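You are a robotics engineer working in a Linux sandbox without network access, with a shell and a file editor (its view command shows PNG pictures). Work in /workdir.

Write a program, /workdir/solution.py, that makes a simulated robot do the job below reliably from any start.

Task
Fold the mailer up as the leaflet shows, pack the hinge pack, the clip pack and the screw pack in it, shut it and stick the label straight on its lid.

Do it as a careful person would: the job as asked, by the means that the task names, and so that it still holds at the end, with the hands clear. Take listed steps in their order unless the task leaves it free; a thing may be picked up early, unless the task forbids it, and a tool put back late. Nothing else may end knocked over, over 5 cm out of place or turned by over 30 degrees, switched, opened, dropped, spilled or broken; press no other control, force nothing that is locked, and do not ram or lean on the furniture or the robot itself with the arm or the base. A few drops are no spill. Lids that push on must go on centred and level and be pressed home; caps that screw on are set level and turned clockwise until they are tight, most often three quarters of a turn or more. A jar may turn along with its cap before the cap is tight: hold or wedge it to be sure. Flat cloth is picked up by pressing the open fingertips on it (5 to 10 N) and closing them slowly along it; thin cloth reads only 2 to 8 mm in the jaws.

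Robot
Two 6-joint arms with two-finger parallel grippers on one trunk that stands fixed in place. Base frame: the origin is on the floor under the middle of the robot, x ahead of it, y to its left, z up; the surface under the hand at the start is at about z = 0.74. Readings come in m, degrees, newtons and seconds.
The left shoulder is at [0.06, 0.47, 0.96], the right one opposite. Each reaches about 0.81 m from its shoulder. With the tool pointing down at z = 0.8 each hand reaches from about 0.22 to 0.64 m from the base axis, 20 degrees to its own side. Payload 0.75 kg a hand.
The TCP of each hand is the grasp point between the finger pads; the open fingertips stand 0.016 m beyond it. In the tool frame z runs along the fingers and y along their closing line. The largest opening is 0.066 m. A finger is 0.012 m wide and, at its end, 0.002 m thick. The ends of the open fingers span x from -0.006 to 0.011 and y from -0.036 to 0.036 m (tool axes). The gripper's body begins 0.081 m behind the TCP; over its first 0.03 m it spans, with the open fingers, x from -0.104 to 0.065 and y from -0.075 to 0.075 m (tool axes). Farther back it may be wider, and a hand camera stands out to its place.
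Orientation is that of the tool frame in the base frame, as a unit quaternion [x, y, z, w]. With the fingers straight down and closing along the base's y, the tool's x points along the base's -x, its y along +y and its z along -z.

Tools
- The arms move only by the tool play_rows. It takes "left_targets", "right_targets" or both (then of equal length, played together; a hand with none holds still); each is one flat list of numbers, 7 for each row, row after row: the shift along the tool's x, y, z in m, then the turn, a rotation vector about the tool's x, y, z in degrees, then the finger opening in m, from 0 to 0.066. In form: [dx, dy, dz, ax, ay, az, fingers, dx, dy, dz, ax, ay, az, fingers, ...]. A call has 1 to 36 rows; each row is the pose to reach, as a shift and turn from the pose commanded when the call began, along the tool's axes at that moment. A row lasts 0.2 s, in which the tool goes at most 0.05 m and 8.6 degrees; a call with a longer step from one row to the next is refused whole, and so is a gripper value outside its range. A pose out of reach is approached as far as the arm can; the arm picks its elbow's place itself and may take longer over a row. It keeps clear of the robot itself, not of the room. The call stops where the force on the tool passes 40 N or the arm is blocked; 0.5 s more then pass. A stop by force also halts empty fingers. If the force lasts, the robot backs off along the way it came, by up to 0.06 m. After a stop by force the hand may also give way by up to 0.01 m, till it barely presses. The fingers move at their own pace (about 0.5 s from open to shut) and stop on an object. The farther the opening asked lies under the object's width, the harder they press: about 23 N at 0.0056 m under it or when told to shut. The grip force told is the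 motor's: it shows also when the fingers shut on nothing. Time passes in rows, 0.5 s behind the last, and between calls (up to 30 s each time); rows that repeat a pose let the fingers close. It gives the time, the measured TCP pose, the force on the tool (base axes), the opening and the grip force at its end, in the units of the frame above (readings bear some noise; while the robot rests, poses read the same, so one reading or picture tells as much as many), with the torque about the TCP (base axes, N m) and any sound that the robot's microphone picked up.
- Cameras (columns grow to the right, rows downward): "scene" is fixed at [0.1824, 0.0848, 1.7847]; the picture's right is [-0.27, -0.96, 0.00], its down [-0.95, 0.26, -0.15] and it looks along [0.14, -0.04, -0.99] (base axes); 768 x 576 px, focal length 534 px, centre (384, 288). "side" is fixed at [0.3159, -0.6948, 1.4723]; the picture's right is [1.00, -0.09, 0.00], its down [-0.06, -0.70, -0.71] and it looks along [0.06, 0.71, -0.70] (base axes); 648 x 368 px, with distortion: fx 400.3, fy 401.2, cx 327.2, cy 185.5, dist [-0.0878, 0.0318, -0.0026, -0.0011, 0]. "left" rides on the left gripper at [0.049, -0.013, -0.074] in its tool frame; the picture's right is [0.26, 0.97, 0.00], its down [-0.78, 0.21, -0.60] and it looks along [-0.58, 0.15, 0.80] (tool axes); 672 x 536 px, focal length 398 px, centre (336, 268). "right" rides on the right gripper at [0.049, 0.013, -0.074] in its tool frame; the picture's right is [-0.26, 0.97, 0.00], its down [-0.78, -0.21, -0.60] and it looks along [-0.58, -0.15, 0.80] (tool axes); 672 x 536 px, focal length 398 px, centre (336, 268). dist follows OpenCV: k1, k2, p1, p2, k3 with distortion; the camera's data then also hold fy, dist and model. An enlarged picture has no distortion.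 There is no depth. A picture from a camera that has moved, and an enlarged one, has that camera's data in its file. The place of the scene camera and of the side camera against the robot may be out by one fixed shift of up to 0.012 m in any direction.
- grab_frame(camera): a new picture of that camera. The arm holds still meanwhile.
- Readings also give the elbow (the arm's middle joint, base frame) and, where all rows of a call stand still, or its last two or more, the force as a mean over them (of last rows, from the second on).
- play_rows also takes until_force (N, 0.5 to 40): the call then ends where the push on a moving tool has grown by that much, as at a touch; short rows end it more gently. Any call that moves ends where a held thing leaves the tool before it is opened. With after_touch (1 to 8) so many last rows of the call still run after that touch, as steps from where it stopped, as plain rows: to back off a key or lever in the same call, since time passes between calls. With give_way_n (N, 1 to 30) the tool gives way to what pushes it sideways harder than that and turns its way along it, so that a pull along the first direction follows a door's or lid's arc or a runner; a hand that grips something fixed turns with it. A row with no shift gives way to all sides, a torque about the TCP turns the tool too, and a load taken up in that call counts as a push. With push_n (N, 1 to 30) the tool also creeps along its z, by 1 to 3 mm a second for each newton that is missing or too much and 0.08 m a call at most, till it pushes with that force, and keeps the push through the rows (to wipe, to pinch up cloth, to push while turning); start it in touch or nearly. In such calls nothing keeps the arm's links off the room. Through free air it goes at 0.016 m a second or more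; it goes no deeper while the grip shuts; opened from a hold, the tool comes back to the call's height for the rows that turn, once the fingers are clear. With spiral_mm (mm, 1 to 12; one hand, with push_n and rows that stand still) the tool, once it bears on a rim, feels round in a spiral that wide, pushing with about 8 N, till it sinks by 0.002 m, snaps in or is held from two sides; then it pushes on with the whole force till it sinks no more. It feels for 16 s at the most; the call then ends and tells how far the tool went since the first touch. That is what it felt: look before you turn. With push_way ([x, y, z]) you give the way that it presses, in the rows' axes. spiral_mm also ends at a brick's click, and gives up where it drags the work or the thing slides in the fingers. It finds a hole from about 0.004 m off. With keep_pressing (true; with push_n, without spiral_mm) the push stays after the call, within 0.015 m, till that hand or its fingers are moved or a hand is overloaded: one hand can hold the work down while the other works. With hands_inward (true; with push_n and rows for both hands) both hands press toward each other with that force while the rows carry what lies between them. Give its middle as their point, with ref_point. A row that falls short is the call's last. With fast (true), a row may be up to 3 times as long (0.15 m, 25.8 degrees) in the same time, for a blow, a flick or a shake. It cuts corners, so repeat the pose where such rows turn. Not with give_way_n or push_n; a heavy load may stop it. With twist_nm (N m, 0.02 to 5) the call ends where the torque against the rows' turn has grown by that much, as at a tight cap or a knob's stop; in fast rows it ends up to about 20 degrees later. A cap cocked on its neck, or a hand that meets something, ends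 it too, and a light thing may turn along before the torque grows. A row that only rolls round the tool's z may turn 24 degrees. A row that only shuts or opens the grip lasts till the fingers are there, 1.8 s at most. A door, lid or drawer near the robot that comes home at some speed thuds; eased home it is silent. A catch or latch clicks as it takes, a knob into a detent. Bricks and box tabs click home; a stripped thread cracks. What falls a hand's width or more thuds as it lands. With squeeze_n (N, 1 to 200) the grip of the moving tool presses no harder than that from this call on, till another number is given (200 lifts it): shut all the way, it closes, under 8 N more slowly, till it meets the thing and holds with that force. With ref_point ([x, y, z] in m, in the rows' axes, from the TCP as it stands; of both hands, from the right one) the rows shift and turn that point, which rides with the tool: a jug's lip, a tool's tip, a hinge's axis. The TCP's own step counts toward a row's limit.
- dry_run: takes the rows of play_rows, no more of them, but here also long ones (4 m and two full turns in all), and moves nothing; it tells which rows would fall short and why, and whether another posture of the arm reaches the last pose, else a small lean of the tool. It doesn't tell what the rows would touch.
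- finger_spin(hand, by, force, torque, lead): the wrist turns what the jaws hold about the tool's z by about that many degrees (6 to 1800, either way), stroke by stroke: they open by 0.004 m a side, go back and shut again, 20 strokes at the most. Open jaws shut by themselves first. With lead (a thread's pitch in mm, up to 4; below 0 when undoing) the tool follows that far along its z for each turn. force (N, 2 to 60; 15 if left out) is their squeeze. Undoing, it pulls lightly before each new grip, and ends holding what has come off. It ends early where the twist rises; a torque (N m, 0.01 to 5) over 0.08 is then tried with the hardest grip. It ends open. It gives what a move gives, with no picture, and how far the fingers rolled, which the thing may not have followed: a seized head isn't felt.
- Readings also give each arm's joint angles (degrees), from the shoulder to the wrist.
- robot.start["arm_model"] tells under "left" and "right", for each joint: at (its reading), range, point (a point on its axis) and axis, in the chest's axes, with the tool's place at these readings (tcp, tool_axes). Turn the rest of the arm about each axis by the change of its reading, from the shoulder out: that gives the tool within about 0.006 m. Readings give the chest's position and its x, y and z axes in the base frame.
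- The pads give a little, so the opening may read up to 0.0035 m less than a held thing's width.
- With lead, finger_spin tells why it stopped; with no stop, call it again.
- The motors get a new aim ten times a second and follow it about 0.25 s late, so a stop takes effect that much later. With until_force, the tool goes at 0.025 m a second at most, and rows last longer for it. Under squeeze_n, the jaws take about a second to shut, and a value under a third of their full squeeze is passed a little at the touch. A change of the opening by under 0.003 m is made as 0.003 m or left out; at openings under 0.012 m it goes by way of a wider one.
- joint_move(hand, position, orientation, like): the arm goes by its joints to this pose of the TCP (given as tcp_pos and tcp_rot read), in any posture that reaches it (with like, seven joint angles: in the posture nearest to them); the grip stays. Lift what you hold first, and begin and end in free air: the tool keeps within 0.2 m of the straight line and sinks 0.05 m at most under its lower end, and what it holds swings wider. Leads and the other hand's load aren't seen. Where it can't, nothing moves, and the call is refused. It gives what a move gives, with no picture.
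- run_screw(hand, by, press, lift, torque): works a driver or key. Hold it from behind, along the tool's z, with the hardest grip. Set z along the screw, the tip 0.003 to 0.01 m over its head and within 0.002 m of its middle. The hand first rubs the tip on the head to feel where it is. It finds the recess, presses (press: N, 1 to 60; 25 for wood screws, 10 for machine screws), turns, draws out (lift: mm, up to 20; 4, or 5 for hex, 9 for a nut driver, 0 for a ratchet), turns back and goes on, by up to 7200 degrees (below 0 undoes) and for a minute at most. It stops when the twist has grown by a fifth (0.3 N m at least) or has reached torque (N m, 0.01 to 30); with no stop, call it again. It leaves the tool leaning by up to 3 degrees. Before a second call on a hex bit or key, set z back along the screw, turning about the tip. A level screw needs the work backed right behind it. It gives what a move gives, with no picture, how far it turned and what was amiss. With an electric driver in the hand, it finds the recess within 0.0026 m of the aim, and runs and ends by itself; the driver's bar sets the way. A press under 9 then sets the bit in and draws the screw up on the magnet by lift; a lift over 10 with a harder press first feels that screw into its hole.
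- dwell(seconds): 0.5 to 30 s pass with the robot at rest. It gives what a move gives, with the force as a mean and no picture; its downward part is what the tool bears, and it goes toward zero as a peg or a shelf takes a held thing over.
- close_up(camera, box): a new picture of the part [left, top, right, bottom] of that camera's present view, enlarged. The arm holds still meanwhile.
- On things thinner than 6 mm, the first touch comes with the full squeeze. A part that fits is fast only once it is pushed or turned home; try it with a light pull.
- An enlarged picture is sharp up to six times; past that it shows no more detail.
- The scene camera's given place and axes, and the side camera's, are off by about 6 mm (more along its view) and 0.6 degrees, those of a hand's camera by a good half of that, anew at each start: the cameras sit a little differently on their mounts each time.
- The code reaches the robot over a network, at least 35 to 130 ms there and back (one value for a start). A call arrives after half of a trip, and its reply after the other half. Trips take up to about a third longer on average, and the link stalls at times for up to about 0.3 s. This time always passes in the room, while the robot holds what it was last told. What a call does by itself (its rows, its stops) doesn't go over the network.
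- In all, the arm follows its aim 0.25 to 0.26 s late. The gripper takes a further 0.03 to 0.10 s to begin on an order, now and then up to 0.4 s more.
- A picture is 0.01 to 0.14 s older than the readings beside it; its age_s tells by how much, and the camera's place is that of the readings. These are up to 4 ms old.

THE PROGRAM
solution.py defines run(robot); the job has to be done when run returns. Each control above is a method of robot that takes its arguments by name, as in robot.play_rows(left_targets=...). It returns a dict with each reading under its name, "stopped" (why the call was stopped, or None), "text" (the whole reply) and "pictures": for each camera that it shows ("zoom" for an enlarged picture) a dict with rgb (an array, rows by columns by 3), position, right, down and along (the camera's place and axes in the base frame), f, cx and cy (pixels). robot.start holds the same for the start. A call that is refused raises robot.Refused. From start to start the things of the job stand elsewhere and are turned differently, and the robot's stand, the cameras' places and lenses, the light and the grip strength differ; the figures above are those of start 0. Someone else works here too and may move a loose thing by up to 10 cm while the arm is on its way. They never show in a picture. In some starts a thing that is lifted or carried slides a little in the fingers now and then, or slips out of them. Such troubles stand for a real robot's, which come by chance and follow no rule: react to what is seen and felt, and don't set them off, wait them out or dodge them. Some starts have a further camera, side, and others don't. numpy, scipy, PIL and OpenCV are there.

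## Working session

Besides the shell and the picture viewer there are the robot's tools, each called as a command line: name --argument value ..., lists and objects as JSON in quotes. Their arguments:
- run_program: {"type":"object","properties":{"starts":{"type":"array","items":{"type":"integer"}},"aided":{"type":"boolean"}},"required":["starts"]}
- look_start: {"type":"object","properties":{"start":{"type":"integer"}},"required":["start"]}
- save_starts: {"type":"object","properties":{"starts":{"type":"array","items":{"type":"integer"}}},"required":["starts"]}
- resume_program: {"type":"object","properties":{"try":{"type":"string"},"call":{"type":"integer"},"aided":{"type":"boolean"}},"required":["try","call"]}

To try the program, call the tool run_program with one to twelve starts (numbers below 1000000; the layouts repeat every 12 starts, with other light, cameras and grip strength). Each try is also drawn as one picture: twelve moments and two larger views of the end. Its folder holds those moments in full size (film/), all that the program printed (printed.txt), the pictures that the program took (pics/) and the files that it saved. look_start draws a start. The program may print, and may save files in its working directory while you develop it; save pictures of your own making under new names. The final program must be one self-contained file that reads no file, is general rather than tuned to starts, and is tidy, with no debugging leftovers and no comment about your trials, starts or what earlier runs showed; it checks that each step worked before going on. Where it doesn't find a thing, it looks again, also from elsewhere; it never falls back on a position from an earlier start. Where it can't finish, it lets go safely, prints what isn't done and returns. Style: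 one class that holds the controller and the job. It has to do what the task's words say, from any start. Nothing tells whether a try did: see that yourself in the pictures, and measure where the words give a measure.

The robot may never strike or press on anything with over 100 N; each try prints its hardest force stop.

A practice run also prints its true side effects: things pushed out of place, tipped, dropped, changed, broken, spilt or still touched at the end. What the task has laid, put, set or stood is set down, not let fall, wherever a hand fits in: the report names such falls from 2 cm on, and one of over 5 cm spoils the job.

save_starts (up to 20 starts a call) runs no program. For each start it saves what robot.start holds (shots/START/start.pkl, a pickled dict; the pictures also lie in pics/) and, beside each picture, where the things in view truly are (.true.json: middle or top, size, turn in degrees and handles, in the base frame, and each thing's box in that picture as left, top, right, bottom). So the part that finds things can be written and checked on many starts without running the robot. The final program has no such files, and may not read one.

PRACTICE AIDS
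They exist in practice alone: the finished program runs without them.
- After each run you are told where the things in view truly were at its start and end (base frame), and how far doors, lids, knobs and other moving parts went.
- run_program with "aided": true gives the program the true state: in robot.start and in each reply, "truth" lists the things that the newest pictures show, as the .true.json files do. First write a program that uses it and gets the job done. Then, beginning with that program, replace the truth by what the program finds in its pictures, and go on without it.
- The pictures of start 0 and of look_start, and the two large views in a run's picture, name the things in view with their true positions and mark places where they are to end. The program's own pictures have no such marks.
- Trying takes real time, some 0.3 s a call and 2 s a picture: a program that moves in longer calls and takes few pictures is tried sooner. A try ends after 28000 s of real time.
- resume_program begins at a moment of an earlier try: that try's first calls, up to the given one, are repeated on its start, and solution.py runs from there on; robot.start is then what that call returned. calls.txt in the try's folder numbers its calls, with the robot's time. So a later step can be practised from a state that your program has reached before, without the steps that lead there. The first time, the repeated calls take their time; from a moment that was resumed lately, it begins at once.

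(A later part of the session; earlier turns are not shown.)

run_program --starts '[71,72,73,74,75,76,77,78,79,80,81,82]'

```text
start 71: the program ran to its end; ended at 1259 s after 700 calls; force stops 0; side effects: none; picture: runs/114_start71/film.png
truly, at the start (base frame, m): mailer middle [0.342, 0.01, 0.741], turned -81.0 degrees; hinge pack middle [0.405, 0.233, 0.748], turned 148.0 degrees; mailer inside top [0.346, 0.011, 0.743], turned -81.0 degrees; clip pack middle [0.309, 0.279, 0.748], turned -5.0 degrees; screw pack middle [0.574, 0.427, 0.748], turned 124.0 degrees; label middle [0.455, -0.428, 0.815], turned -66.0 degrees; mailer right outer wall middle [0.362, -0.114, 0.741], turned to -0.0 degrees (shut 90.0, open 0.0); mailer right wall top middle [0.367, -0.145, 0.741], turned to 0.0 degrees (shut 90.0, open 0.0); mailer right front ear middle [0.282, -0.12, 0.741], turned to -0.0 degrees (shut 90.0, open 0.0); mailer right inner wall middle [0.371, -0.175, 0.741], turned to 0.0 degrees (shut 90.0, open 0.0); mailer right back ear middle [0.44, -0.095, 0.741], turned to 0.0 degrees (shut 90.0, open 0.0); mailer front wall middle [0.262, -0.003, 0.741], turned to -0.0 degrees (shut 90.0, open 0.0); mailer back wall middle [0.423, 0.023, 0.741], turned to -0.0 degrees (shut 90.0, open 0.0); mailer right lid wing middle [0.519, -0.07, 0.741], turned to 0.0 degrees (shut 90.0, open 0.0); mailer lid middle [0.502, 0.035, 0.741], turned to -0.0 degrees (shut 90.0, open 0.0); mailer left inner wall middle [0.313, 0.195, 0.741], turned to 0.0 degrees (shut 90.0, open 0.0)
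truly, at the end (base frame, m): mailer middle [0.384, 0.037, 0.741], turned -86.0 degrees; hinge pack middle [0.392, -0.01, 0.751], turned 4.0 degrees; mailer inside top [0.388, 0.037, 0.743], turned -86.0 degrees; clip pack middle [0.387, 0.088, 0.751], turned -176.0 degrees; screw pack middle [0.387, 0.039, 0.751], turned -176.0 degrees; label middle [0.385, 0.018, 0.796], turned -87.0 degrees; label feeder middle [0.492, -0.411, 0.777], turned -66.0 degrees; mailer left wall top middle [0.378, 0.132, 0.797], turned to 80.9 degrees (shut 90.0, open 0.0); mailer left front ear middle [0.348, 0.13, 0.768], turned to 89.5 degrees (shut 90.0, open 0.0); mailer left outer wall middle [0.378, 0.135, 0.769], turned to 89.6 degrees (shut 90.0, open 0.0); mailer left inner wall middle [0.379, 0.128, 0.771], turned to 98.3 degrees (shut 90.0, open 0.0); mailer left lid wing middle [0.38, 0.121, 0.774], turned to 99.5 degrees (shut 90.0, open 0.0); mailer left back ear middle [0.408, 0.134, 0.767], turned to 89.5 degrees (shut 90.0, open 0.0); mailer right wall top middle [0.39, -0.058, 0.796], turned to 93.7 degrees (shut 90.0, open 0.0); mailer right front ear middle [0.359, -0.06, 0.768], turned to 89.5 degrees (shut 90.0, open 0.0); mailer right outer wall middle [0.39, -0.061, 0.769], turned to 89.5 degrees (shut 90.0, open 0.0)
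truly, parts that move: mailer right outer wall turns from 90 (shut) to 0 (open) degrees: -0 at the start, -0 to 90.6 on the way, 89.5 at the end; mailer right wall top turns from 90 (shut) to 0 (open) degrees: 0 at the start, -0.1 to 98.9 on the way, 93.7 at the end; mailer right front ear turns from 90 (shut) to 0 (open) degrees: -0 at the start, -38.9 to 151.8 on the way, 89.5 at the end; mailer right inner wall turns from 90 (shut) to 0 (open) degrees: 0 at the start, 0 to 107 on the way, 85.5 at the end; mailer right back ear turns from 90 (shut) to 0 (open) degrees: 0 at the start, -11 to 158.7 on the way, 89.5 at the end; mailer front wall turns from 90 (shut) to 0 (open) degrees: -0 at the start, -0 to 149.4 on the way, 89.4 at the end; mailer back wall turns from 90 (shut) to 0 (open) degrees: -0 at the start, -0 to 146.8 on the way, 91 at the end; mailer right lid wing turns from 90 (shut) to 0 (open) degrees: 0 at the start, -1.2 to 172 on the way, 102.6 at the end

start 72: the program ran to its end; ended at 1270 s after 673 calls; force stops 0; side effects: none; picture: runs/114_start72/film.png
truly, at the start (base frame, m): mailer middle [0.317, 0.055, 0.741], turned -78.0 degrees; hinge pack middle [0.272, 0.342, 0.748], turned -142.0 degrees; mailer inside top [0.321, 0.055, 0.743], turned -78.0 degrees; clip pack middle [0.572, 0.273, 0.748], turned -105.0 degrees; screw pack middle [0.392, 0.306, 0.748], turned 17.0 degrees; label middle [0.461, -0.352, 0.815], turned -79.0 degrees; mailer right outer wall middle [0.343, -0.069, 0.741], turned to -0.0 degrees (shut 90.0, open 0.0); mailer right wall top middle [0.35, -0.099, 0.741], turned to 0.0 degrees (shut 90.0, open 0.0); mailer right back ear middle [0.42, -0.045, 0.741], turned to 0.0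 degrees (shut 90.0, open 0.0); mailer right inner wall middle [0.356, -0.129, 0.741], turned to 0.0 degrees (shut 90.0, open 0.0); mailer right front ear middle [0.263, -0.078, 0.741], turned to -0.0 degrees (shut 90.0, open 0.0); mailer back wall middle [0.397, 0.072, 0.741], turned to -0.0 degrees (shut 90.0, open 0.0); mailer front wall middle [0.238, 0.038, 0.741], turned to 0.0 degrees (shut 90.0, open 0.0); mailer right lid wing middle [0.498, -0.016, 0.741], turned to 0.0 degrees (shut 90.0, open 0.0); mailer lid middle [0.475, 0.088, 0.741], turned to -0.0 degrees (shut 90.0, open 0.0); mailer left inner wall middle [0.278, 0.238, 0.741], turned to 0.0 degrees (shut 90.0, open 0.0)
truly, at the end (base frame, m): mailer middle [0.378, 0.039, 0.741], turned -89.0 degrees; hinge pack middle [0.384, -0.008, 0.751], turned 1.0 degrees; mailer inside top [0.382, 0.039, 0.743], turned -89.0 degrees; clip pack middle [0.386, 0.091, 0.751], turned -179.0 degrees; screw pack middle [0.385, 0.043, 0.751], turned 2.0 degrees; label middle [0.378, 0.015, 0.796], turned -88.0 degrees; label feeder middle [0.501, -0.344, 0.777], turned -79.0 degrees; mailer left wall top middle [0.376, 0.134, 0.796], turned to 94.7 degrees (shut 90.0, open 0.0); mailer left front ear middle [0.345, 0.134, 0.768], turned to 89.5 degrees (shut 90.0, open 0.0); mailer left outer wall middle [0.376, 0.138, 0.769], turned to 89.5 degrees (shut 90.0, open 0.0); mailer left inner wall middle [0.376, 0.131, 0.769], turned to 84.6 degrees (shut 90.0, open 0.0); mailer left lid wing middle [0.377, 0.124, 0.774], turned to 97.4 degrees (shut 90.0, open 0.0); mailer left back ear middle [0.406, 0.135, 0.767], turned to 89.5 degrees (shut 90.0, open 0.0); mailer right wall top middle [0.381, -0.056, 0.796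], turned to 93.8 degrees (shut 90.0, open 0.0); mailer right front ear middle [0.35, -0.057, 0.768], turned to 89.5 degrees (shut 90.0, open 0.0); mailer lid middle [0.379, 0.039, 0.794], turned to 91.5 degrees (shut 90.0, open 0.0)
truly, parts that move: mailer right outer wall turns from 90 (shut) to 0 (open) degrees: -0 at the start, -0 to 90.5 on the way, 89.5 at the end; mailer right wall top turns from 90 (shut) to 0 (open) degrees: 0 at the start, -0.1 to 98.8 on the way, 93.8 at the end; mailer right back ear turns from 90 (shut) to 0 (open) degrees: 0 at the start, -12.6 to 157 on the way, 89.5 at the end; mailer right inner wall turns from 90 (shut) to 0 (open) degrees: 0 at the start, 0 to 108.9 on the way, 85.5 at the end; mailer right front ear turns from 90 (shut) to 0 (open) degrees: -0 at the start, -48.8 to 157.7 on the way, 89.5 at the end; mailer back wall turns from 90 (shut) to 0 (open) degrees: -0 at the start, -0 to 147.5 on the way, 91 at the end; mailer front wall turns from 90 (shut) to 0 (open) degrees: 0 at the start, 0 to 152 on the way, 89.4 at the end; mailer right lid wing turns from 90 (shut) to 0 (open) degrees: 0 at the start, -1.5 to 172 on the way, 101 at the end

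start 73: the program ran to its end; ended at 1331 s after 700 calls; force stops 0; side effects: none; picture: runs/114_start73/film.png
truly, at the start (base frame, m): mailer middle [0.378, -0.066, 0.741], turned -108.0 degrees; hinge pack middle [0.285, 0.295, 0.748], turned 98.0 degrees; mailer inside top [0.382, -0.067, 0.743], turned -108.0 degrees; clip pack middle [0.409, 0.444, 0.748], turned 17.0 degrees; screw pack middle [0.445, 0.286, 0.748], turned 161.0 degrees; label middle [0.438, -0.335, 0.815], turned -117.0 degrees; mailer front wall middle [0.301, -0.041, 0.741], turned to 0.0 degrees (shut 90.0, open 0.0); mailer right front ear middle [0.265, -0.154, 0.741], turned to -0.0 degrees (shut 90.0, open 0.0); mailer right outer wall middle [0.339, -0.186, 0.741], turned to -0.0 degrees (shut 90.0, open 0.0); mailer left front ear middle [0.339, 0.071, 0.741], turned to -0.0 degrees (shut 90.0, open 0.0); mailer right wall top middle [0.33, -0.215, 0.741], turned to 0.0 degrees (shut 90.0, open 0.0); mailer left inner wall middle [0.436, 0.112, 0.741], turned to 0.0 degrees (shut 90.0, open 0.0); mailer right inner wall middle [0.32, -0.244, 0.741], turned to 0.0 degrees (shut 90.0, open 0.0); mailer left wall top middle [0.427, 0.083, 0.741], turned to 0.0 degrees (shut 90.0, open 0.0); mailer back wall middle [0.456, -0.091, 0.741], turned to -0.0 degrees (shut 90.0, open 0.0); mailer left outer wall middle [0.417, 0.054, 0.741], turned to -0.0 degrees (shut 90.0, open 0.0)
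truly, at the end (base frame, m): mailer middle [0.393, 0.045, 0.741], turned -86.0 degrees; hinge pack middle [0.399, -0.001, 0.751], turned 4.0 degrees; mailer inside top [0.397, 0.045, 0.743], turned -86.0 degrees; clip pack middle [0.394, 0.099, 0.751], turned -177.0 degrees; screw pack middle [0.395, 0.051, 0.751], turned 4.0 degrees; label middle [0.399, 0.022, 0.796], turned -86.0 degrees; label feeder middle [0.474, -0.354, 0.777], turned -117.0 degrees; mailer left wall top middle [0.386, 0.14, 0.797], turned to 80.9 degrees (shut 90.0, open 0.0); mailer left front ear middle [0.356, 0.138, 0.768], turned to 89.5 degrees (shut 90.0, open 0.0); mailer left outer wall middle [0.386, 0.143, 0.769], turned to 89.6 degrees (shut 90.0, open 0.0); mailer left inner wall middle [0.387, 0.136, 0.771], turned to 98.2 degrees (shut 90.0, open 0.0); mailer left lid wing middle [0.388, 0.129, 0.774], turned to 97.0 degrees (shut 90.0, open 0.0); mailer left back ear middle [0.416, 0.142, 0.767], turned to 89.5 degrees (shut 90.0, open 0.0); mailer right wall top middle [0.4, -0.05, 0.796], turned to 93.7 degrees (shut 90.0, open 0.0); mailer right front ear middle [0.369, -0.052, 0.768], turned to 89.5 degrees (shut 90.0, open 0.0); mailer lid middle [0.394, 0.045, 0.794], turned to 91.5 degrees (shut 90.0, open 0.0)
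truly, parts that move: mailer front wall turns from 90 (shut) to 0 (open) degrees: 0 at the start, 0 to 153.9 on the way, 89.4 at the end; mailer right front ear turns from 90 (shut) to 0 (open) degrees: -0 at the start, -55.5 to 151.8 on the way, 89.5 at the end; mailer right outer wall turns from 90 (shut) to 0 (open) degrees: -0 at the start, -0 to 90.5 on the way, 89.5 at the end; mailer left front ear turns from 90 (shut) to 0 (open) degrees: -0 at the start, -55.5 to 153.7 on the way, 89.5 at the end; mailer right wall top turns from 90 (shut) to 0 (open) degrees: 0 at the start, 0 to 98.9 on the way, 93.7 at the end; mailer left inner wall turns from 90 (shut) to 0 (open) degrees: 0 at the start, 0 to 109.3 on the way, 98.2 at the end; mailer right inner wall turns from 90 (shut) to 0 (open) degrees: 0 at the start, 0 to 109.3 on the way, 85.5 at the end; mailer left wall top turns from 90 (shut) to 0 (open) degrees: 0 at the start, -1 to 98.4 on the way, 80.9 at the end

start 74: the program ran to its end; ended at 1667 s after 887 calls; force stops 2, the hardest at 42 N; side effects: none; picture: runs/114_start74/film.png
truly, at the start (base frame, m): mailer middle [0.362, 0.025, 0.741], turned -60.0 degrees; hinge pack middle [0.578, 0.421, 0.748], turned 56.0 degrees; mailer inside top [0.366, 0.027, 0.743], turned -60.0 degrees; clip pack middle [0.495, 0.289, 0.748], turned 142.0 degrees; screw pack middle [0.389, 0.27, 0.748], turned 108.0 degrees; label middle [0.368, -0.345, 0.815], turned -82.0 degrees; mailer right front ear middle [0.352, -0.118, 0.741], turned to -0.0 degrees (shut 90.0, open 0.0); mailer right outer wall middle [0.425, -0.084, 0.741], turned to -0.0 degrees (shut 90.0, open 0.0); mailer front wall middle [0.292, -0.016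, 0.741], turned to 0.0 degrees (shut 90.0, open 0.0); mailer right wall top middle [0.44, -0.111, 0.741], turned to 0.0 degrees (shut 90.0, open 0.0); mailer right inner wall middle [0.456, -0.137, 0.741], turned to 0.0 degrees (shut 90.0, open 0.0); mailer right back ear middle [0.491, -0.038, 0.741], turned to 0.0 degrees (shut 90.0, open 0.0); mailer back wall middle [0.433, 0.066, 0.741], turned to -0.0 degrees (shut 90.0, open 0.0); mailer left front ear middle [0.234, 0.088, 0.741], turned to -0.0 degrees (shut 90.0, open 0.0); mailer left outer wall middle [0.299, 0.134, 0.741], turned to -0.0 degrees (shut 90.0, open 0.0); mailer right lid wing middle [0.556, 0.013, 0.741], turned to 0.0 degrees (shut 90.0, open 0.0)
truly, at the end (base frame, m): mailer middle [0.393, 0.042, 0.741], turned -90.0 degrees; hinge pack middle [0.401, -0.005, 0.751], turned 0.0 degrees; mailer inside top [0.397, 0.042, 0.743], turned -90.0 degrees; clip pack middle [0.4, 0.093, 0.751], turned -1.0 degrees; screw pack middle [0.4, 0.046, 0.751], turned -179.0 degrees; label middle [0.394, 0.022, 0.796], turned -90.0 degrees; label feeder middle [0.408, -0.34, 0.777], turned -82.0 degrees; mailer left wall top middle [0.393, 0.137, 0.796], turned to 94.4 degrees (shut 90.0, open 0.0); mailer left front ear middle [0.362, 0.137, 0.768], turned to 89.5 degrees (shut 90.0, open 0.0); mailer left outer wall middle [0.393, 0.141, 0.769], turned to 89.5 degrees (shut 90.0, open 0.0); mailer left inner wall middle [0.393, 0.133, 0.769], turned to 84.9 degrees (shut 90.0, open 0.0); mailer left lid wing middle [0.393, 0.127, 0.774], turned to 96.8 degrees (shut 90.0, open 0.0); mailer left back ear middle [0.423, 0.137, 0.767], turned to 89.5 degrees (shut 90.0, open 0.0); mailer right wall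 top middle [0.393, -0.053, 0.796], turned to 94.4 degrees (shut 90.0, open 0.0); mailer lid middle [0.393, 0.042, 0.794], turned to 91.5 degrees (shut 90.0, open 0.0); mailer front wall middle [0.339, 0.042, 0.769], turned to 89.4 degrees (shut 90.0, open 0.0)
truly, parts that move: mailer right front ear turns from 90 (shut) to 0 (open) degrees: -0 at the start, -53.3 to 162.2 on the way, 89.5 at the end; mailer right outer wall turns from 90 (shut) to 0 (open) degrees: -0 at the start, -0 to 90.5 on the way, 89.5 at the end; mailer front wall turns from 90 (shut) to 0 (open) degrees: 0 at the start, 0 to 153.2 on the way, 89.4 at the end; mailer right wall top turns from 90 (shut) to 0 (open) degrees: 0 at the start, -0.1 to 99.2 on the way, 94.4 at the end; mailer right inner wall turns from 90 (shut) to 0 (open) degrees: 0 at the start, 0 to 109.4 on the way, 84.8 at the end; mailer right back ear turns from 90 (shut) to 0 (open) degrees: 0 at the start, -13.1 to 155 on the way, 89.5 at the end; mailer back wall turns from 90 (shut) to 0 (open) degrees: -0 at the start, -0.1 to 148.1 on the way, 91 at the end; mailer left front ear turns from 90 (shut) to 0 (open) degrees: -0 at the start, -53.3 to 154.5 on the way, 89.5 at the end

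start 75: the program ran to its end; ended at 1298 s after 699 calls; force stops 0; side effects: none; picture: runs/114_start75/film.png
truly, at the start (base frame, m): mailer middle [0.374, 0.008, 0.741], turned -57.0 degrees; hinge pack middle [0.638, 0.41, 0.748], turned 112.0 degrees; mailer inside top [0.378, 0.01, 0.743], turned -57.0 degrees; clip pack middle [0.365, 0.407, 0.748], turned 64.0 degrees; screw pack middle [0.53, 0.456, 0.748], turned 45.0 degrees; label middle [0.515, -0.35, 0.815], turned -95.0 degrees; mailer front wall middle [0.306, -0.036, 0.741], turned to -0.0 degrees (shut 90.0, open 0.0); mailer left lid wing middle [0.452, 0.186, 0.741], turned to 0.0 degrees (shut 90.0, open 0.0); mailer left front ear middle [0.243, 0.064, 0.741], turned to -0.0 degrees (shut 90.0, open 0.0); mailer right front ear middle [0.371, -0.135, 0.741], turned to -0.0 degrees (shut 90.0, open 0.0); mailer left back ear middle [0.377, 0.151, 0.741], turned to 0.0 degrees (shut 90.0, open 0.0); mailer left outer wall middle [0.306, 0.114, 0.741], turned to -0.0 degrees (shut 90.0, open 0.0); mailer right outer wall middle [0.443, -0.097, 0.741], turned to -0.0 degrees (shut 90.0, open 0.0); mailer left wall top middle [0.289, 0.14, 0.741], turned to 0.0 degrees (shut 90.0, open 0.0); mailer back wall middle [0.443, 0.053, 0.741], turned to -0.0 degrees (shut 90.0, open 0.0); mailer left inner wall middle [0.272, 0.165, 0.741], turned to 0.0 degrees (shut 90.0, open 0.0)
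truly, at the end (base frame, m): mailer middle [0.386, 0.044, 0.741], turned -86.0 degrees; hinge pack middle [0.392, -0.003, 0.751], turned -175.0 degrees; mailer inside top [0.39, 0.044, 0.743], turned -86.0 degrees; clip pack middle [0.387, 0.096, 0.751], turned 1.0 degrees; screw pack middle [0.39, 0.049, 0.751], turned 4.0 degrees; label middle [0.388, 0.022, 0.796], turned -86.0 degrees; mailer left wall top middle [0.379, 0.139, 0.797], turned to 80.7 degrees (shut 90.0, open 0.0); label feeder middle [0.555, -0.354, 0.777], turned -95.0 degrees; mailer left front ear middle [0.349, 0.136, 0.768], turned to 89.5 degrees (shut 90.0, open 0.0); mailer left outer wall middle [0.379, 0.142, 0.769], turned to 89.6 degrees (shut 90.0, open 0.0); mailer left inner wall middle [0.38, 0.135, 0.771], turned to 98.5 degrees (shut 90.0, open 0.0); mailer left lid wing middle [0.381, 0.129, 0.774], turned to 94.7 degrees (shut 90.0, open 0.0); mailer left back ear middle [0.409, 0.141, 0.767], turned to 89.5 degrees (shut 90.0, open 0.0); mailer right wall top middle [0.393, -0.051, 0.796], turned to 94.0 degrees (shut 90.0, open 0.0); mailer right front ear middle [0.363, -0.053, 0.768], turned to 89.5 degrees (shut 90.0, open 0.0); mailer lid middle [0.387, 0.044, 0.794], turned to 91.4 degrees (shut 90.0, open 0.0)
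truly, parts that move: mailer front wall turns from 90 (shut) to 0 (open) degrees: -0 at the start, -0 to 152 on the way, 89.3 at the end; mailer left lid wing turns from 90 (shut) to 0 (open) degrees: 0 at the start, -0.8 to 170.8 on the way, 94.7 at the end; mailer left front ear turns from 90 (shut) to 0 (open) degrees: -0 at the start, -48.8 to 149.4 on the way, 89.5 at the end; mailer right front ear turns from 90 (shut) to 0 (open) degrees: -0 at the start, -48.8 to 164.3 on the way, 89.5 at the end; mailer left back ear turns from 90 (shut) to 0 (open) degrees: 0 at the start, -26 to 142.6 on the way, 89.5 at the end; mailer left outer wall turns from 90 (shut) to 0 (open) degrees: -0 at the start, -0 to 90.6 on the way, 89.6 at the end; mailer right outer wall turns from 90 (shut) to 0 (open) degrees: -0 at the start, -0 to 90.6 on the way, 89.5 at the end; mailer left wall top turns from 90 (shut) to 0 (open) degrees: 0 at the start, 0 to 98.8 on the way, 80.7 at the end

start 76: the program ran to its end; ended at 1393 s after 772 calls; force stops 0; side effects: none; picture: runs/114_start76/film.png
truly, at the start (base frame, m): mailer middle [0.445, 0.052, 0.741], turned 132.0 degrees; hinge pack middle [0.326, 0.297, 0.748], turned 48.0 degrees; mailer inside top [0.442, 0.049, 0.743], turned 132.0 degrees; clip pack middle [0.466, 0.257, 0.748], turned -32.0 degrees; screw pack middle [0.52, 0.369, 0.748], turned -151.0 degrees; label middle [0.499, -0.4, 0.815], turned -89.0 degrees; mailer lid middle [0.324, -0.056, 0.741], turned to -0.0 degrees (shut 90.0, open 0.0); mailer back wall middle [0.384, -0.003, 0.741], turned to -0.0 degrees (shut 90.0, open 0.0); mailer left lid wing middle [0.395, -0.136, 0.741], turned to 0.0 degrees (shut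 90.0, open 0.0); mailer tuck flap middle [0.268, -0.107, 0.741], turned to -0.0 degrees (shut 90.0, open 0.0); mailer right lid wing middle [0.252, 0.023, 0.741], turned to 0.0 degrees (shut 90.0, open 0.0); mailer left back ear middle [0.464, -0.09, 0.741], turned to 0.0 degrees (shut 90.0, open 0.0); mailer right back ear middle [0.306, 0.087, 0.741], turned to 0.0 degrees (shut 90.0, open 0.0); mailer left outer wall middle [0.529, -0.042, 0.741], turned to -0.0 degrees (shut 90.0, open 0.0); mailer right front ear middle [0.425, 0.194, 0.741], turned to -0.0 degrees (shut 90.0, open 0.0); mailer right inner wall middle [0.32, 0.191, 0.741], turned to 0.0 degrees (shut 90.0, open 0.0)
truly, at the end (base frame, m): mailer middle [0.394, 0.044, 0.741], turned -85.0 degrees; hinge pack middle [0.407, -0.002, 0.751], turned -175.0 degrees; mailer inside top [0.398, 0.044, 0.743], turned -85.0 degrees; clip pack middle [0.396, 0.097, 0.751], turned -175.0 degrees; label middle [0.499, -0.4, 0.815], turned -89.0 degrees; label feeder middle [0.539, -0.399, 0.777], turned -89.0 degrees; mailer left wall top middle [0.386, 0.138, 0.797], turned to 81.4 degrees (shut 90.0, open 0.0); mailer left front ear middle [0.355, 0.135, 0.768], turned to 89.5 degrees (shut 90.0, open 0.0); mailer left outer wall middle [0.385, 0.142, 0.769], turned to 89.6 degrees (shut 90.0, open 0.0); mailer left inner wall middle [0.386, 0.135, 0.771], turned to 97.8 degrees (shut 90.0, open 0.0); mailer left lid wing middle [0.387, 0.128, 0.774], turned to 97.1 degrees (shut 90.0, open 0.0); mailer left back ear middle [0.415, 0.141, 0.767], turned to 89.5 degrees (shut 90.0, open 0.0); mailer right wall top middle [0.403, -0.051, 0.796], turned to 94.1 degrees (shut 90.0, open 0.0); mailer right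 front ear middle [0.372, -0.054, 0.768], turned to 89.5 degrees (shut 90.0, open 0.0); mailer right outer wall middle [0.403, -0.055, 0.769], turned to 89.5 degrees (shut 90.0, open 0.0); mailer right inner wall middle [0.403, -0.047, 0.769], turned to 85.1 degrees (shut 90.0, open 0.0)
truly, parts that move: mailer lid turns from 90 (shut) to 0 (open) degrees: -0 at the start, -4.7 to 91.5 on the way, 91.5 at the end; mailer back wall turns from 90 (shut) to 0 (open) degrees: -0 at the start, -0.1 to 150.8 on the way, 91 at the end; mailer left lid wing turns from 90 (shut) to 0 (open) degrees: 0 at the start, -0.8 to 170.6 on the way, 97.1 at the end; mailer tuck flap turns from 90 (shut) to 0 (open) degrees: -0 at the start, -0 to 117 on the way, 88 at the end; mailer right lid wing turns from 90 (shut) to 0 (open) degrees: 0 at the start, -0.4 to 170.8 on the way, 99.4 at the end; mailer left back ear turns from 90 (shut) to 0 (open) degrees: 0 at the start, -38.8 to 142.5 on the way, 89.5 at the end; mailer right back ear turns from 90 (shut) to 0 (open) degrees: 0 at the start, -18.6 to 147.8 on the way, 89.5 at the end; mailer left outer wall turns from 90 (shut) to 0 (open) degrees: -0 at the start, -0 to 90.5 on the way, 89.6 at the end

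start 77: the program ran to its end; ended at 1327 s after 757 calls; force stops 0; side effects: none; picture: runs/114_start77/film.png
truly, at the start (base frame, m): mailer middle [0.425, -0.042, 0.741], turned 75.0 degrees; hinge pack middle [0.348, 0.477, 0.748], turned 92.0 degrees; mailer inside top [0.421, -0.041, 0.743], turned 75.0 degrees; clip pack middle [0.49, 0.266, 0.748], turned -87.0 degrees; screw pack middle [0.505, 0.356, 0.748], turned -62.0 degrees; label middle [0.528, -0.341, 0.815], turned -76.0 degrees; mailer lid middle [0.269, 0.0, 0.741], turned to -0.0 degrees (shut 90.0, open 0.0); mailer left lid wing middle [0.241, -0.104, 0.741], turned to 0.0 degrees (shut 90.0, open 0.0); mailer back wall middle [0.346, -0.021, 0.741], turned to -0.0 degrees (shut 90.0, open 0.0); mailer left back ear middle [0.317, -0.136, 0.741], turned to 0.0 degrees (shut 90.0, open 0.0); mailer tuck flap middle [0.196, 0.019, 0.741], turned to -0.0 degrees (shut 90.0, open 0.0); mailer left outer wall middle [0.393, -0.164, 0.741], turned to -0.0 degrees (shut 90.0, open 0.0); mailer right lid wing middle [0.296, 0.103, 0.741], turned to 0.0 degrees (shut 90.0, open 0.0); mailer left wall top middle [0.385, -0.194, 0.741], turned to 0.0 degrees (shut 90.0, open 0.0); mailer right back ear middle [0.378, 0.093, 0.741], turned to 0.0 degrees (shut 90.0, open 0.0); mailer left inner wall middle [0.377, -0.223, 0.741], turned to 0.0 degrees (shut 90.0, open 0.0)
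truly, at the end (base frame, m): mailer middle [0.388, 0.04, 0.741], turned -88.0 degrees; hinge pack middle [0.399, -0.005, 0.751], turned 3.0 degrees; clip pack middle [0.392, 0.092, 0.751], turned 1.0 degrees; screw pack middle [0.398, 0.044, 0.751], turned -177.0 degrees; label middle [0.387, 0.019, 0.796], turned -88.0 degrees; mailer left wall top middle [0.385, 0.135, 0.797], turned to 80.9 degrees (shut 90.0, open 0.0); mailer left front ear middle [0.354, 0.134, 0.768], turned to 89.5 degrees (shut 90.0, open 0.0); label feeder middle [0.567, -0.331, 0.777], turned -76.0 degrees; mailer left outer wall middle [0.385, 0.138, 0.769], turned to 89.6 degrees (shut 90.0, open 0.0); mailer left inner wall middle [0.385, 0.131, 0.771], turned to 98.3 degrees (shut 90.0, open 0.0); mailer left lid wing middle [0.386, 0.126, 0.774], turned to 92.9 degrees (shut 90.0, open 0.0); mailer left back ear middle [0.415, 0.136, 0.767], turned to 89.5 degrees (shut 90.0, open 0.0); mailer right wall top middle [0.392, -0.055, 0.796], turned to 93.9 degrees (shut 90.0, open 0.0); mailer right front ear middle [0.361, -0.056, 0.768], turned to 89.5 degrees (shut 90.0, open 0.0); mailer right outer wall middle [0.392, -0.059, 0.769], turned to 89.5 degrees (shut 90.0, open 0.0); mailer lid middle [0.389, 0.04, 0.794], turned to 91.5 degrees (shut 90.0, open 0.0)
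truly, parts that move: mailer lid turns from 90 (shut) to 0 (open) degrees: -0 at the start, -4 to 91.5 on the way, 91.5 at the end; mailer left lid wing turns from 90 (shut) to 0 (open) degrees: 0 at the start, 0 to 164.4 on the way, 92.9 at the end; mailer back wall turns from 90 (shut) to 0 (open) degrees: -0 at the start, -0.1 to 147.4 on the way, 91 at the end; mailer left back ear turns from 90 (shut) to 0 (open) degrees: 0 at the start, -27 to 146.1 on the way, 89.5 at the end; mailer tuck flap turns from 90 (shut) to 0 (open) degrees: -0 at the start, -0 to 116.2 on the way, 88 at the end; mailer left outer wall turns from 90 (shut) to 0 (open) degrees: -0 at the start, -0 to 90.5 on the way, 89.6 at the end; mailer right lid wing turns from 90 (shut) to 0 (open) degrees: 0 at the start, -1.4 to 168.6 on the way, 100.3 at the end; mailer left wall top turns from 90 (shut) to 0 (open) degrees: 0 at the start, -1.3 to 98.8 on the way, 80.9 at the end

start 78: the program ran to its end; ended at 1382 s after 766 calls; force stops 0; side effects: none; picture: runs/114_start78/film.png
truly, at the start (base frame, m): mailer middle [0.508, 0.097, 0.741], turned 86.0 degrees; hinge pack middle [0.343, 0.304, 0.748], turned 1.0 degrees; mailer inside top [0.504, 0.098, 0.743], turned 86.0 degrees; clip pack middle [0.611, 0.439, 0.748], turned -79.0 degrees; screw pack middle [0.447, 0.422, 0.748], turned -105.0 degrees; label middle [0.46, -0.365, 0.815], turned -56.0 degrees; mailer left lid wing middle [0.339, 0.001, 0.741], turned to 0.0 degrees (shut 90.0, open 0.0); mailer left back ear middle [0.42, -0.016, 0.741], turned to 0.0 degrees (shut 90.0, open 0.0); mailer tuck flap middle [0.271, 0.113, 0.741], turned to -0.0 degrees (shut 90.0, open 0.0);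 mailer lid middle [0.347, 0.108, 0.741], turned to -0.0 degrees (shut 90.0, open 0.0); mailer back wall middle [0.426, 0.103, 0.741], turned to -0.0 degrees (shut 90.0, open 0.0); mailer left outer wall middle [0.5, -0.028, 0.741], turned to -0.0 degrees (shut 90.0, open 0.0); mailer left wall top middle [0.498, -0.059, 0.741], turned to 0.0 degrees (shut 90.0, open 0.0); mailer left inner wall middle [0.496, -0.089, 0.741], turned to 0.0 degrees (shut 90.0, open 0.0); mailer right lid wing middle [0.353, 0.215, 0.741], turned to 0.0 degrees (shut 90.0, open 0.0); mailer right back ear middle [0.436, 0.221, 0.741], turned to 0.0 degrees (shut 90.0, open 0.0)
truly, at the end (base frame, m): mailer middle [0.4, 0.045, 0.741], turned -90.0 degrees; hinge pack middle [0.409, -0.003, 0.751], turned -177.0 degrees; mailer inside top [0.404, 0.045, 0.743], turned -90.0 degrees; clip pack middle [0.404, 0.098, 0.751], turned 0.0 degrees; screw pack middle [0.404, 0.049, 0.751], turned -179.0 degrees; label middle [0.401, 0.024, 0.796], turned -91.0 degrees; label feeder middle [0.493, -0.343, 0.777], turned -56.0 degrees; mailer left wall top middle [0.399, 0.14, 0.796], turned to 94.3 degrees (shut 90.0, open 0.0); mailer left front ear middle [0.369, 0.14, 0.768], turned to 89.5 degrees (shut 90.0, open 0.0); mailer left outer wall middle [0.399, 0.144, 0.769], turned to 89.5 degrees (shut 90.0, open 0.0); mailer left inner wall middle [0.399, 0.137, 0.769], turned to 84.9 degrees (shut 90.0, open 0.0); mailer left lid wing middle [0.4, 0.13, 0.774], turned to 97.5 degrees (shut 90.0, open 0.0); mailer left back ear middle [0.429, 0.14, 0.767], turned to 89.5 degrees (shut 90.0, open 0.0); mailer lid middle [0.4, 0.045, 0.794], turned to 91.4 degrees (shut 90.0, open 0.0);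 mailer right wall top middle [0.4, -0.05, 0.796], turned to 94.8 degrees (shut 90.0, open 0.0); mailer front wall middle [0.345, 0.045, 0.769], turned to 89.3 degrees (shut 90.0, open 0.0)
truly, parts that move: mailer left lid wing turns from 90 (shut) to 0 (open) degrees: 0 at the start, -0.8 to 168.8 on the way, 97.5 at the end; mailer left back ear turns from 90 (shut) to 0 (open) degrees: 0 at the start, -27.8 to 142.4 on the way, 89.5 at the end; mailer tuck flap turns from 90 (shut) to 0 (open) degrees: -0 at the start, -0 to 118.3 on the way, 88.1 at the end; mailer lid turns from 90 (shut) to 0 (open) degrees: -0 at the start, -4.6 to 91.5 on the way, 91.4 at the end; mailer back wall turns from 90 (shut) to 0 (open) degrees: -0 at the start, -0 to 147.9 on the way, 91.1 at the end; mailer left outer wall turns from 90 (shut) to 0 (open) degrees: -0 at the start, -0 to 90.5 on the way, 89.5 at the end; mailer left wall top turns from 90 (shut) to 0 (open) degrees: 0 at the start, 0 to 97.8 on the way, 94.3 at the end; mailer left inner wall turns from 90 (shut) to 0 (open) degrees: 0 at the start, 0 to 99.7 on the way, 84.9 at the end

start 79: the program ran to its end; ended at 1283 s after 712 calls; force stops 0; side effects: none; picture: runs/114_start79/film.png
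truly, at the start (base frame, m): mailer middle [0.354, -0.072, 0.741], turned -92.0 degrees; hinge pack middle [0.525, 0.358, 0.748], turned 7.0 degrees; mailer inside top [0.358, -0.073, 0.743], turned -92.0 degrees; clip pack middle [0.441, 0.271, 0.748], turned 37.0 degrees; screw pack middle [0.287, 0.274, 0.748], turned -92.0 degrees; label middle [0.458, -0.408, 0.815], turned -115.0 degrees; mailer front wall middle [0.273, -0.069, 0.741], turned to 0.0 degrees (shut 90.0, open 0.0); mailer left front ear middle [0.278, 0.049, 0.741], turned to -0.0 degrees (shut 90.0, open 0.0); mailer left inner wall middle [0.361, 0.115, 0.741], turned to 0.0 degrees (shut 90.0, open 0.0); mailer left wall top middle [0.36, 0.084, 0.741], turned to 0.0 degrees (shut 90.0, open 0.0); mailer left outer wall middle [0.359, 0.054, 0.741], turned to -0.0 degrees (shut 90.0, open 0.0); mailer right front ear middle [0.27, -0.188, 0.741], turned to -0.0 degrees (shut 90.0, open 0.0); mailer right outer wall middle [0.35, -0.198, 0.741], turned to -0.0 degrees (shut 90.0, open 0.0); mailer back wall middle [0.436, -0.075, 0.741], turned to -0.0 degrees (shut 90.0, open 0.0); mailer right wall top middle [0.348, -0.229, 0.741], turned to 0.0 degrees (shut 90.0, open 0.0); mailer left back ear middle [0.438, 0.043, 0.741], turned to 0.0 degrees (shut 90.0, open 0.0)
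truly, at the end (base frame, m): mailer middle [0.39, 0.037, 0.741], turned -88.0 degrees; hinge pack middle [0.407, -0.008, 0.751], turned 3.0 degrees; mailer inside top [0.394, 0.038, 0.743], turned -88.0 degrees; clip pack middle [0.391, 0.091, 0.751], turned -178.0 degrees; screw pack middle [0.393, 0.043, 0.751], turned -178.0 degrees; label middle [0.391, 0.018, 0.796], turned -88.0 degrees; label feeder middle [0.494, -0.425, 0.777], turned -115.0 degrees; mailer left wall top middle [0.386, 0.133, 0.796], turned to 92.2 degrees (shut 90.0, open 0.0); mailer left front ear middle [0.355, 0.131, 0.768], turned to 89.5 degrees (shut 90.0, open 0.0); mailer left outer wall middle [0.386, 0.136, 0.769], turned to 89.5 degrees (shut 90.0, open 0.0); mailer left inner wall middle [0.386, 0.129, 0.769], turned to 87.1 degrees (shut 90.0, open 0.0); mailer left lid wing middle [0.387, 0.123, 0.774], turned to 92.8 degrees (shut 90.0, open 0.0); mailer left back ear middle [0.416, 0.134, 0.767], turned to 89.5 degrees (shut 90.0, open 0.0); mailer right wall top middle [0.393, -0.058, 0.796], turned to 93.7 degrees (shut 90.0, open 0.0); mailer right front ear middle [0.363, -0.059, 0.768], turned to 89.5 degrees (shut 90.0, open 0.0); mailer right outer wall middle [0.393, -0.061, 0.769], turned to 89.5 degrees (shut 90.0, open 0.0)
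truly, parts that move: mailer front wall turns from 90 (shut) to 0 (open) degrees: 0 at the start, 0 to 152.9 on the way, 89.4 at the end; mailer left front ear turns from 90 (shut) to 0 (open) degrees: -0 at the start, -52.1 to 150.8 on the way, 89.5 at the end; mailer left inner wall turns from 90 (shut) to 0 (open) degrees: 0 at the start, 0 to 109.7 on the way, 87.1 at the end; mailer left wall top turns from 90 (shut) to 0 (open) degrees: 0 at the start, 0 to 98.4 on the way, 92.2 at the end; mailer left outer wall turns from 90 (shut) to 0 (open) degrees: -0 at the start, -0 to 90.5 on the way, 89.5 at the end; mailer right front ear turns from 90 (shut) to 0 (open) degrees: -0 at the start, -52.1 to 157.5 on the way, 89.5 at the end; mailer right outer wall turns from 90 (shut) to 0 (open) degrees: -0 at the start, -0 to 90.6 on the way, 89.5 at the end; mailer back wall turns from 90 (shut) to 0 (open) degrees: -0 at the start, -0 to 148 on the way, 91.1 at the end

start 80: the program ran to its end; ended at 1367 s after 725 calls; force stops 0; side effects: none; picture: runs/114_start80/film.png
truly, at the start (base frame, m): mailer middle [0.362, 0.045, 0.741], turned -106.0 degrees; hinge pack middle [0.403, 0.446, 0.748], turned 23.0 degrees; mailer inside top [0.365, 0.044, 0.743], turned -106.0 degrees; clip pack middle [0.505, 0.281, 0.748], turned -174.0 degrees; screw pack middle [0.555, 0.214, 0.748], turned 92.0 degrees; label middle [0.396, -0.329, 0.815], turned -90.0 degrees; mailer right outer wall middle [0.328, -0.076, 0.741], turned to -0.0 degrees (shut 90.0, open 0.0); mailer right back ear middle [0.407, -0.09, 0.741], turned to 0.0 degrees (shut 90.0, open 0.0); mailer right wall top middle [0.32, -0.106, 0.741], turned to 0.0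 degrees (shut 90.0, open 0.0); mailer back wall middle [0.44, 0.024, 0.741], turned to -0.0 degrees (shut 90.0, open 0.0); mailer right front ear middle [0.253, -0.047, 0.741], turned to -0.0 degrees (shut 90.0, open 0.0); mailer front wall middle [0.283, 0.067, 0.741], turned to 0.0 degrees (shut 90.0, open 0.0); mailer right inner wall middle [0.311, -0.135, 0.741], turned to 0.0 degrees (shut 90.0, open 0.0); mailer left inner wall middle [0.412, 0.226, 0.741], turned to 0.0 degrees (shut 90.0, open 0.0); mailer right lid wing middle [0.489, -0.101, 0.741], turned to 0.0 degrees (shut 90.0, open 0.0); mailer lid middle [0.517, 0.002, 0.741], turned to -0.0 degrees (shut 90.0, open 0.0)
truly, at the end (base frame, m): mailer middle [0.384, 0.047, 0.741], turned -87.0 degrees; hinge pack middle [0.393, 0.001, 0.751], turned -176.0 degrees; mailer inside top [0.388, 0.048, 0.743], turned -87.0 degrees; clip pack middle [0.386, 0.102, 0.751], turned -178.0 degrees; screw pack middle [0.388, 0.052, 0.751], turned -178.0 degrees; label middle [0.386, 0.029, 0.796], turned -88.0 degrees; label feeder middle [0.436, -0.329, 0.777], turned -90.0 degrees; mailer left wall top middle [0.379, 0.142, 0.797], turned to 80.6 degrees (shut 90.0, open 0.0); mailer left front ear middle [0.348, 0.141, 0.768], turned to 89.5 degrees (shut 90.0, open 0.0); mailer left outer wall middle [0.379, 0.146, 0.769], turned to 89.6 degrees (shut 90.0, open 0.0); mailer left inner wall middle [0.379, 0.139, 0.771], turned to 98.5 degrees (shut 90.0, open 0.0); mailer left lid wing middle [0.38, 0.133, 0.774], turned to 94.9 degrees (shut 90.0, open 0.0); mailer left back ear middle [0.409, 0.144, 0.767], turned to 89.5 degrees (shut 90.0, open 0.0); mailer right wall top middle [0.388, -0.048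, 0.796], turned to 94.0 degrees (shut 90.0, open 0.0); mailer lid middle [0.384, 0.047, 0.794], turned to 91.5 degrees (shut 90.0, open 0.0); mailer right front ear middle [0.358, -0.049, 0.768], turned to 89.5 degrees (shut 90.0, open 0.0)
truly, parts that move: mailer right outer wall turns from 90 (shut) to 0 (open) degrees: -0 at the start, -0 to 90.5 on the way, 89.5 at the end; mailer right back ear turns from 90 (shut) to 0 (open) degrees: 0 at the start, -12.6 to 148.7 on the way, 89.5 at the end; mailer right wall top turns from 90 (shut) to 0 (open) degrees: 0 at the start, -1.1 to 98.7 on the way, 94 at the end; mailer back wall turns from 90 (shut) to 0 (open) degrees: -0 at the start, -0 to 147.8 on the way, 91.1 at the end; mailer right front ear turns from 90 (shut) to 0 (open) degrees: -0 at the start, -60.4 to 163.1 on the way, 89.5 at the end; mailer front wall turns from 90 (shut) to 0 (open) degrees: 0 at the start, 0 to 155.3 on the way, 89.4 at the end; mailer right inner wall turns from 90 (shut) to 0 (open) degrees: 0 at the start, 0 to 105.3 on the way, 85.3 at the end; mailer left inner wall turns from 90 (shut) to 0 (open) degrees: 0 at the start, 0 to 109.2 on the way, 98.5 at the end

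start 81: the program ran to its end; ended at 1335 s after 722 calls; force stops 0; side effects: none; picture: runs/114_start81/film.png
truly, at the start (base frame, m): mailer middle [0.315, -0.093, 0.741], turned -113.0 degrees; hinge pack middle [0.574, 0.249, 0.748], turned 100.0 degrees; mailer inside top [0.319, -0.094, 0.743], turned -113.0 degrees; clip pack middle [0.352, 0.274, 0.748], turned 154.0 degrees; screw pack middle [0.239, 0.28, 0.748], turned -44.0 degrees; label middle [0.536, -0.411, 0.815], turned -113.0 degrees; mailer back wall middle [0.39, -0.125, 0.741], turned to -0.0 degrees (shut 90.0, open 0.0); mailer left inner wall middle [0.389, 0.079, 0.741], turned to 0.0 degrees (shut 90.0, open 0.0); mailer right outer wall middle [0.266, -0.209, 0.741], turned to -0.0 degrees (shut 90.0, open 0.0); mailer right back ear middle [0.342, -0.233, 0.741], turned to 0.0 degrees (shut 90.0, open 0.0); mailer front wall middle [0.241, -0.061, 0.741], turned to 0.0 degrees (shut 90.0, open 0.0); mailer left wall top middle [0.377, 0.052, 0.741], turned to 0.0 degrees (shut 90.0, open 0.0); mailer right wall top middle [0.254, -0.237, 0.741], turned to 0.0 degrees (shut 90.0, open 0.0); mailer right front ear middle [0.195, -0.17, 0.741], turned to -0.0 degrees (shut 90.0, open 0.0); mailer lid middle [0.464, -0.156, 0.741], turned to -0.0 degrees (shut 90.0, open 0.0); mailer left outer wall middle [0.365, 0.023, 0.741], turned to -0.0 degrees (shut 90.0, open 0.0)
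truly, at the end (base frame, m): mailer middle [0.401, 0.037, 0.741], turned -89.0 degrees; hinge pack middle [0.407, -0.008, 0.751], turned 0.0 degrees; mailer inside top [0.405, 0.037, 0.743], turned -89.0 degrees; clip pack middle [0.41, 0.094, 0.751], turned -5.0 degrees; screw pack middle [0.411, 0.043, 0.751], turned 180.0 degrees; label middle [0.399, 0.015, 0.796], turned -89.0 degrees; mailer left wall top middle [0.4, 0.133, 0.796], turned to 93.8 degrees (shut 90.0, open 0.0); mailer left front ear middle [0.369, 0.132, 0.768], turned to 89.5 degrees (shut 90.0, open 0.0); label feeder middle [0.573, -0.427, 0.777], turned -113.0 degrees; mailer left outer wall middle [0.4, 0.136, 0.769], turned to 89.5 degrees (shut 90.0, open 0.0); mailer left inner wall middle [0.4, 0.129, 0.769], turned to 85.4 degrees (shut 90.0, open 0.0); mailer left lid wing middle [0.401, 0.122, 0.774], turned to 97.8 degrees (shut 90.0, open 0.0); mailer left back ear middle [0.43, 0.133, 0.767], turned to 89.5 degrees (shut 90.0, open 0.0); mailer right wall top middle [0.402, -0.058, 0.796], turned to 93.6 degrees (shut 90.0, open 0.0); mailer right front ear middle [0.371, -0.058, 0.768], turned to 89.5 degrees (shut 90.0, open 0.0); mailer lid middle [0.401, 0.037, 0.794], turned to 91.4 degrees (shut 90.0, open 0.0)
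truly, parts that move: mailer back wall turns from 90 (shut) to 0 (open) degrees: -0 at the start, -0 to 147.9 on the way, 91.1 at the end; mailer left inner wall turns from 90 (shut) to 0 (open) degrees: 0 at the start, -16.3 to 109.2 on the way, 85.4 at the end; mailer right outer wall turns from 90 (shut) to 0 (open) degrees: -0 at the start, -0 to 90.6 on the way, 89.5 at the end; mailer right back ear turns from 90 (shut) to 0 (open) degrees: 0 at the start, -12.8 to 157 on the way, 89.5 at the end; mailer front wall turns from 90 (shut) to 0 (open) degrees: 0 at the start, 0 to 153 on the way, 89.4 at the end; mailer left wall top turns from 90 (shut) to 0 (open) degrees: 0 at the start, -5.8 to 98.7 on the way, 93.8 at the end; mailer right wall top turns from 90 (shut) to 0 (open) degrees: 0 at the start, -1.3 to 98.8 on the way, 93.6 at the end; mailer right front ear turns from 90 (shut) to 0 (open) degrees: -0 at the start, -52.7 to 161.8 on the way, 89.5 at the end

start 82: the program ran to its end; ended at 1449 s after 801 calls; force stops 0; side effects: none; picture: runs/114_start82/film.png
truly, at the start (base frame, m): mailer middle [0.409, -0.11, 0.741], turned 58.0 degrees; hinge pack middle [0.45, 0.251, 0.748], turned -151.0 degrees; mailer inside top [0.406, -0.108, 0.743], turned 58.0 degrees; clip pack middle [0.342, 0.339, 0.748], turned -58.0 degrees; screw pack middle [0.627, 0.353, 0.748], turned -71.0 degrees; label middle [0.432, -0.352, 0.815], turned -99.0 degrees; mailer right lid wing middle [0.327, 0.066, 0.741], turned to 0.0 degrees (shut 90.0, open 0.0); mailer right back ear middle [0.403, 0.033, 0.741], turned to 0.0 degrees (shut 90.0, open 0.0); mailer right inner wall middle [0.507, 0.049, 0.741], turned to 0.0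 degrees (shut 90.0, open 0.0); mailer right wall top middle [0.491, 0.023, 0.741], turned to 0.0 degrees (shut 90.0, open 0.0); mailer lid middle [0.272, -0.025, 0.741], turned to -0.0 degrees (shut 90.0, open 0.0); mailer back wall middle [0.339, -0.067, 0.741], turned to -0.0 degrees (shut 90.0, open 0.0); mailer right outer wall middle [0.475, -0.003, 0.741], turned to -0.0 degrees (shut 90.0, open 0.0); mailer left lid wing middle [0.215, -0.116, 0.741], turned to 0.0 degrees (shut 90.0, open 0.0); mailer left back ear middle [0.278, -0.169, 0.741], turned to 0.0 degrees (shut 90.0, open 0.0); mailer tuck flap middle [0.207, 0.015, 0.741], turned to -0.0 degrees (shut 90.0, open 0.0)
truly, at the end (base frame, m): mailer middle [0.4, 0.043, 0.741], turned -88.0 degrees; hinge pack middle [0.403, -0.003, 0.751], turned -179.0 degrees; mailer inside top [0.404, 0.043, 0.743], turned -88.0 degrees; clip pack middle [0.399, 0.096, 0.751], turned -178.0 degrees; screw pack middle [0.407, 0.046, 0.751], turned 2.0 degrees; label middle [0.401, 0.022, 0.796], turned -88.0 degrees; label feeder middle [0.472, -0.358, 0.777], turned -99.0 degrees; mailer left wall top middle [0.397, 0.138, 0.796], turned to 94.6 degrees (shut 90.0, open 0.0); mailer left front ear middle [0.366, 0.137, 0.768], turned to 89.5 degrees (shut 90.0, open 0.0); mailer left outer wall middle [0.397, 0.142, 0.769], turned to 89.5 degrees (shut 90.0, open 0.0); mailer left inner wall middle [0.397, 0.135, 0.769], turned to 84.6 degrees (shut 90.0, open 0.0); mailer left lid wing middle [0.398, 0.129, 0.774], turned to 93.0 degrees (shut 90.0, open 0.0); mailer left back ear middle [0.427, 0.139, 0.767], turned to 89.5 degrees (shut 90.0, open 0.0); mailer right wall top middle [0.403, -0.052, 0.796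], turned to 94.2 degrees (shut 90.0, open 0.0); mailer lid middle [0.401, 0.043, 0.794], turned to 91.5 degrees (shut 90.0, open 0.0); mailer right front ear middle [0.373, -0.053, 0.768], turned to 89.5 degrees (shut 90.0, open 0.0)
truly, parts that move: mailer right lid wing turns from 90 (shut) to 0 (open) degrees: 0 at the start, 0 to 166.6 on the way, 98.9 at the end; mailer right back ear turns from 90 (shut) to 0 (open) degrees: 0 at the start, -12.9 to 147.3 on the way, 89.5 at the end; mailer right inner wall turns from 90 (shut) to 0 (open) degrees: 0 at the start, 0 to 106.9 on the way, 85 at the end; mailer right wall top turns from 90 (shut) to 0 (open) degrees: 0 at the start, -0.1 to 98.2 on the way, 94.2 at the end; mailer lid turns from 90 (shut) to 0 (open) degrees: -0 at the start, -4.6 to 91.5 on the way, 91.5 at the end; mailer back wall turns from 90 (shut) to 0 (open) degrees: -0 at the start, -0 to 148.1 on the way, 91 at the end; mailer right outer wall turns from 90 (shut) to 0 (open) degrees: -0 at the start, -0 to 90.4 on the way, 89.5 at the end; mailer left lid wing turns from 90 (shut) to 0 (open) degrees: 0 at the start, 0 to 159 on the way, 93 at the end
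```

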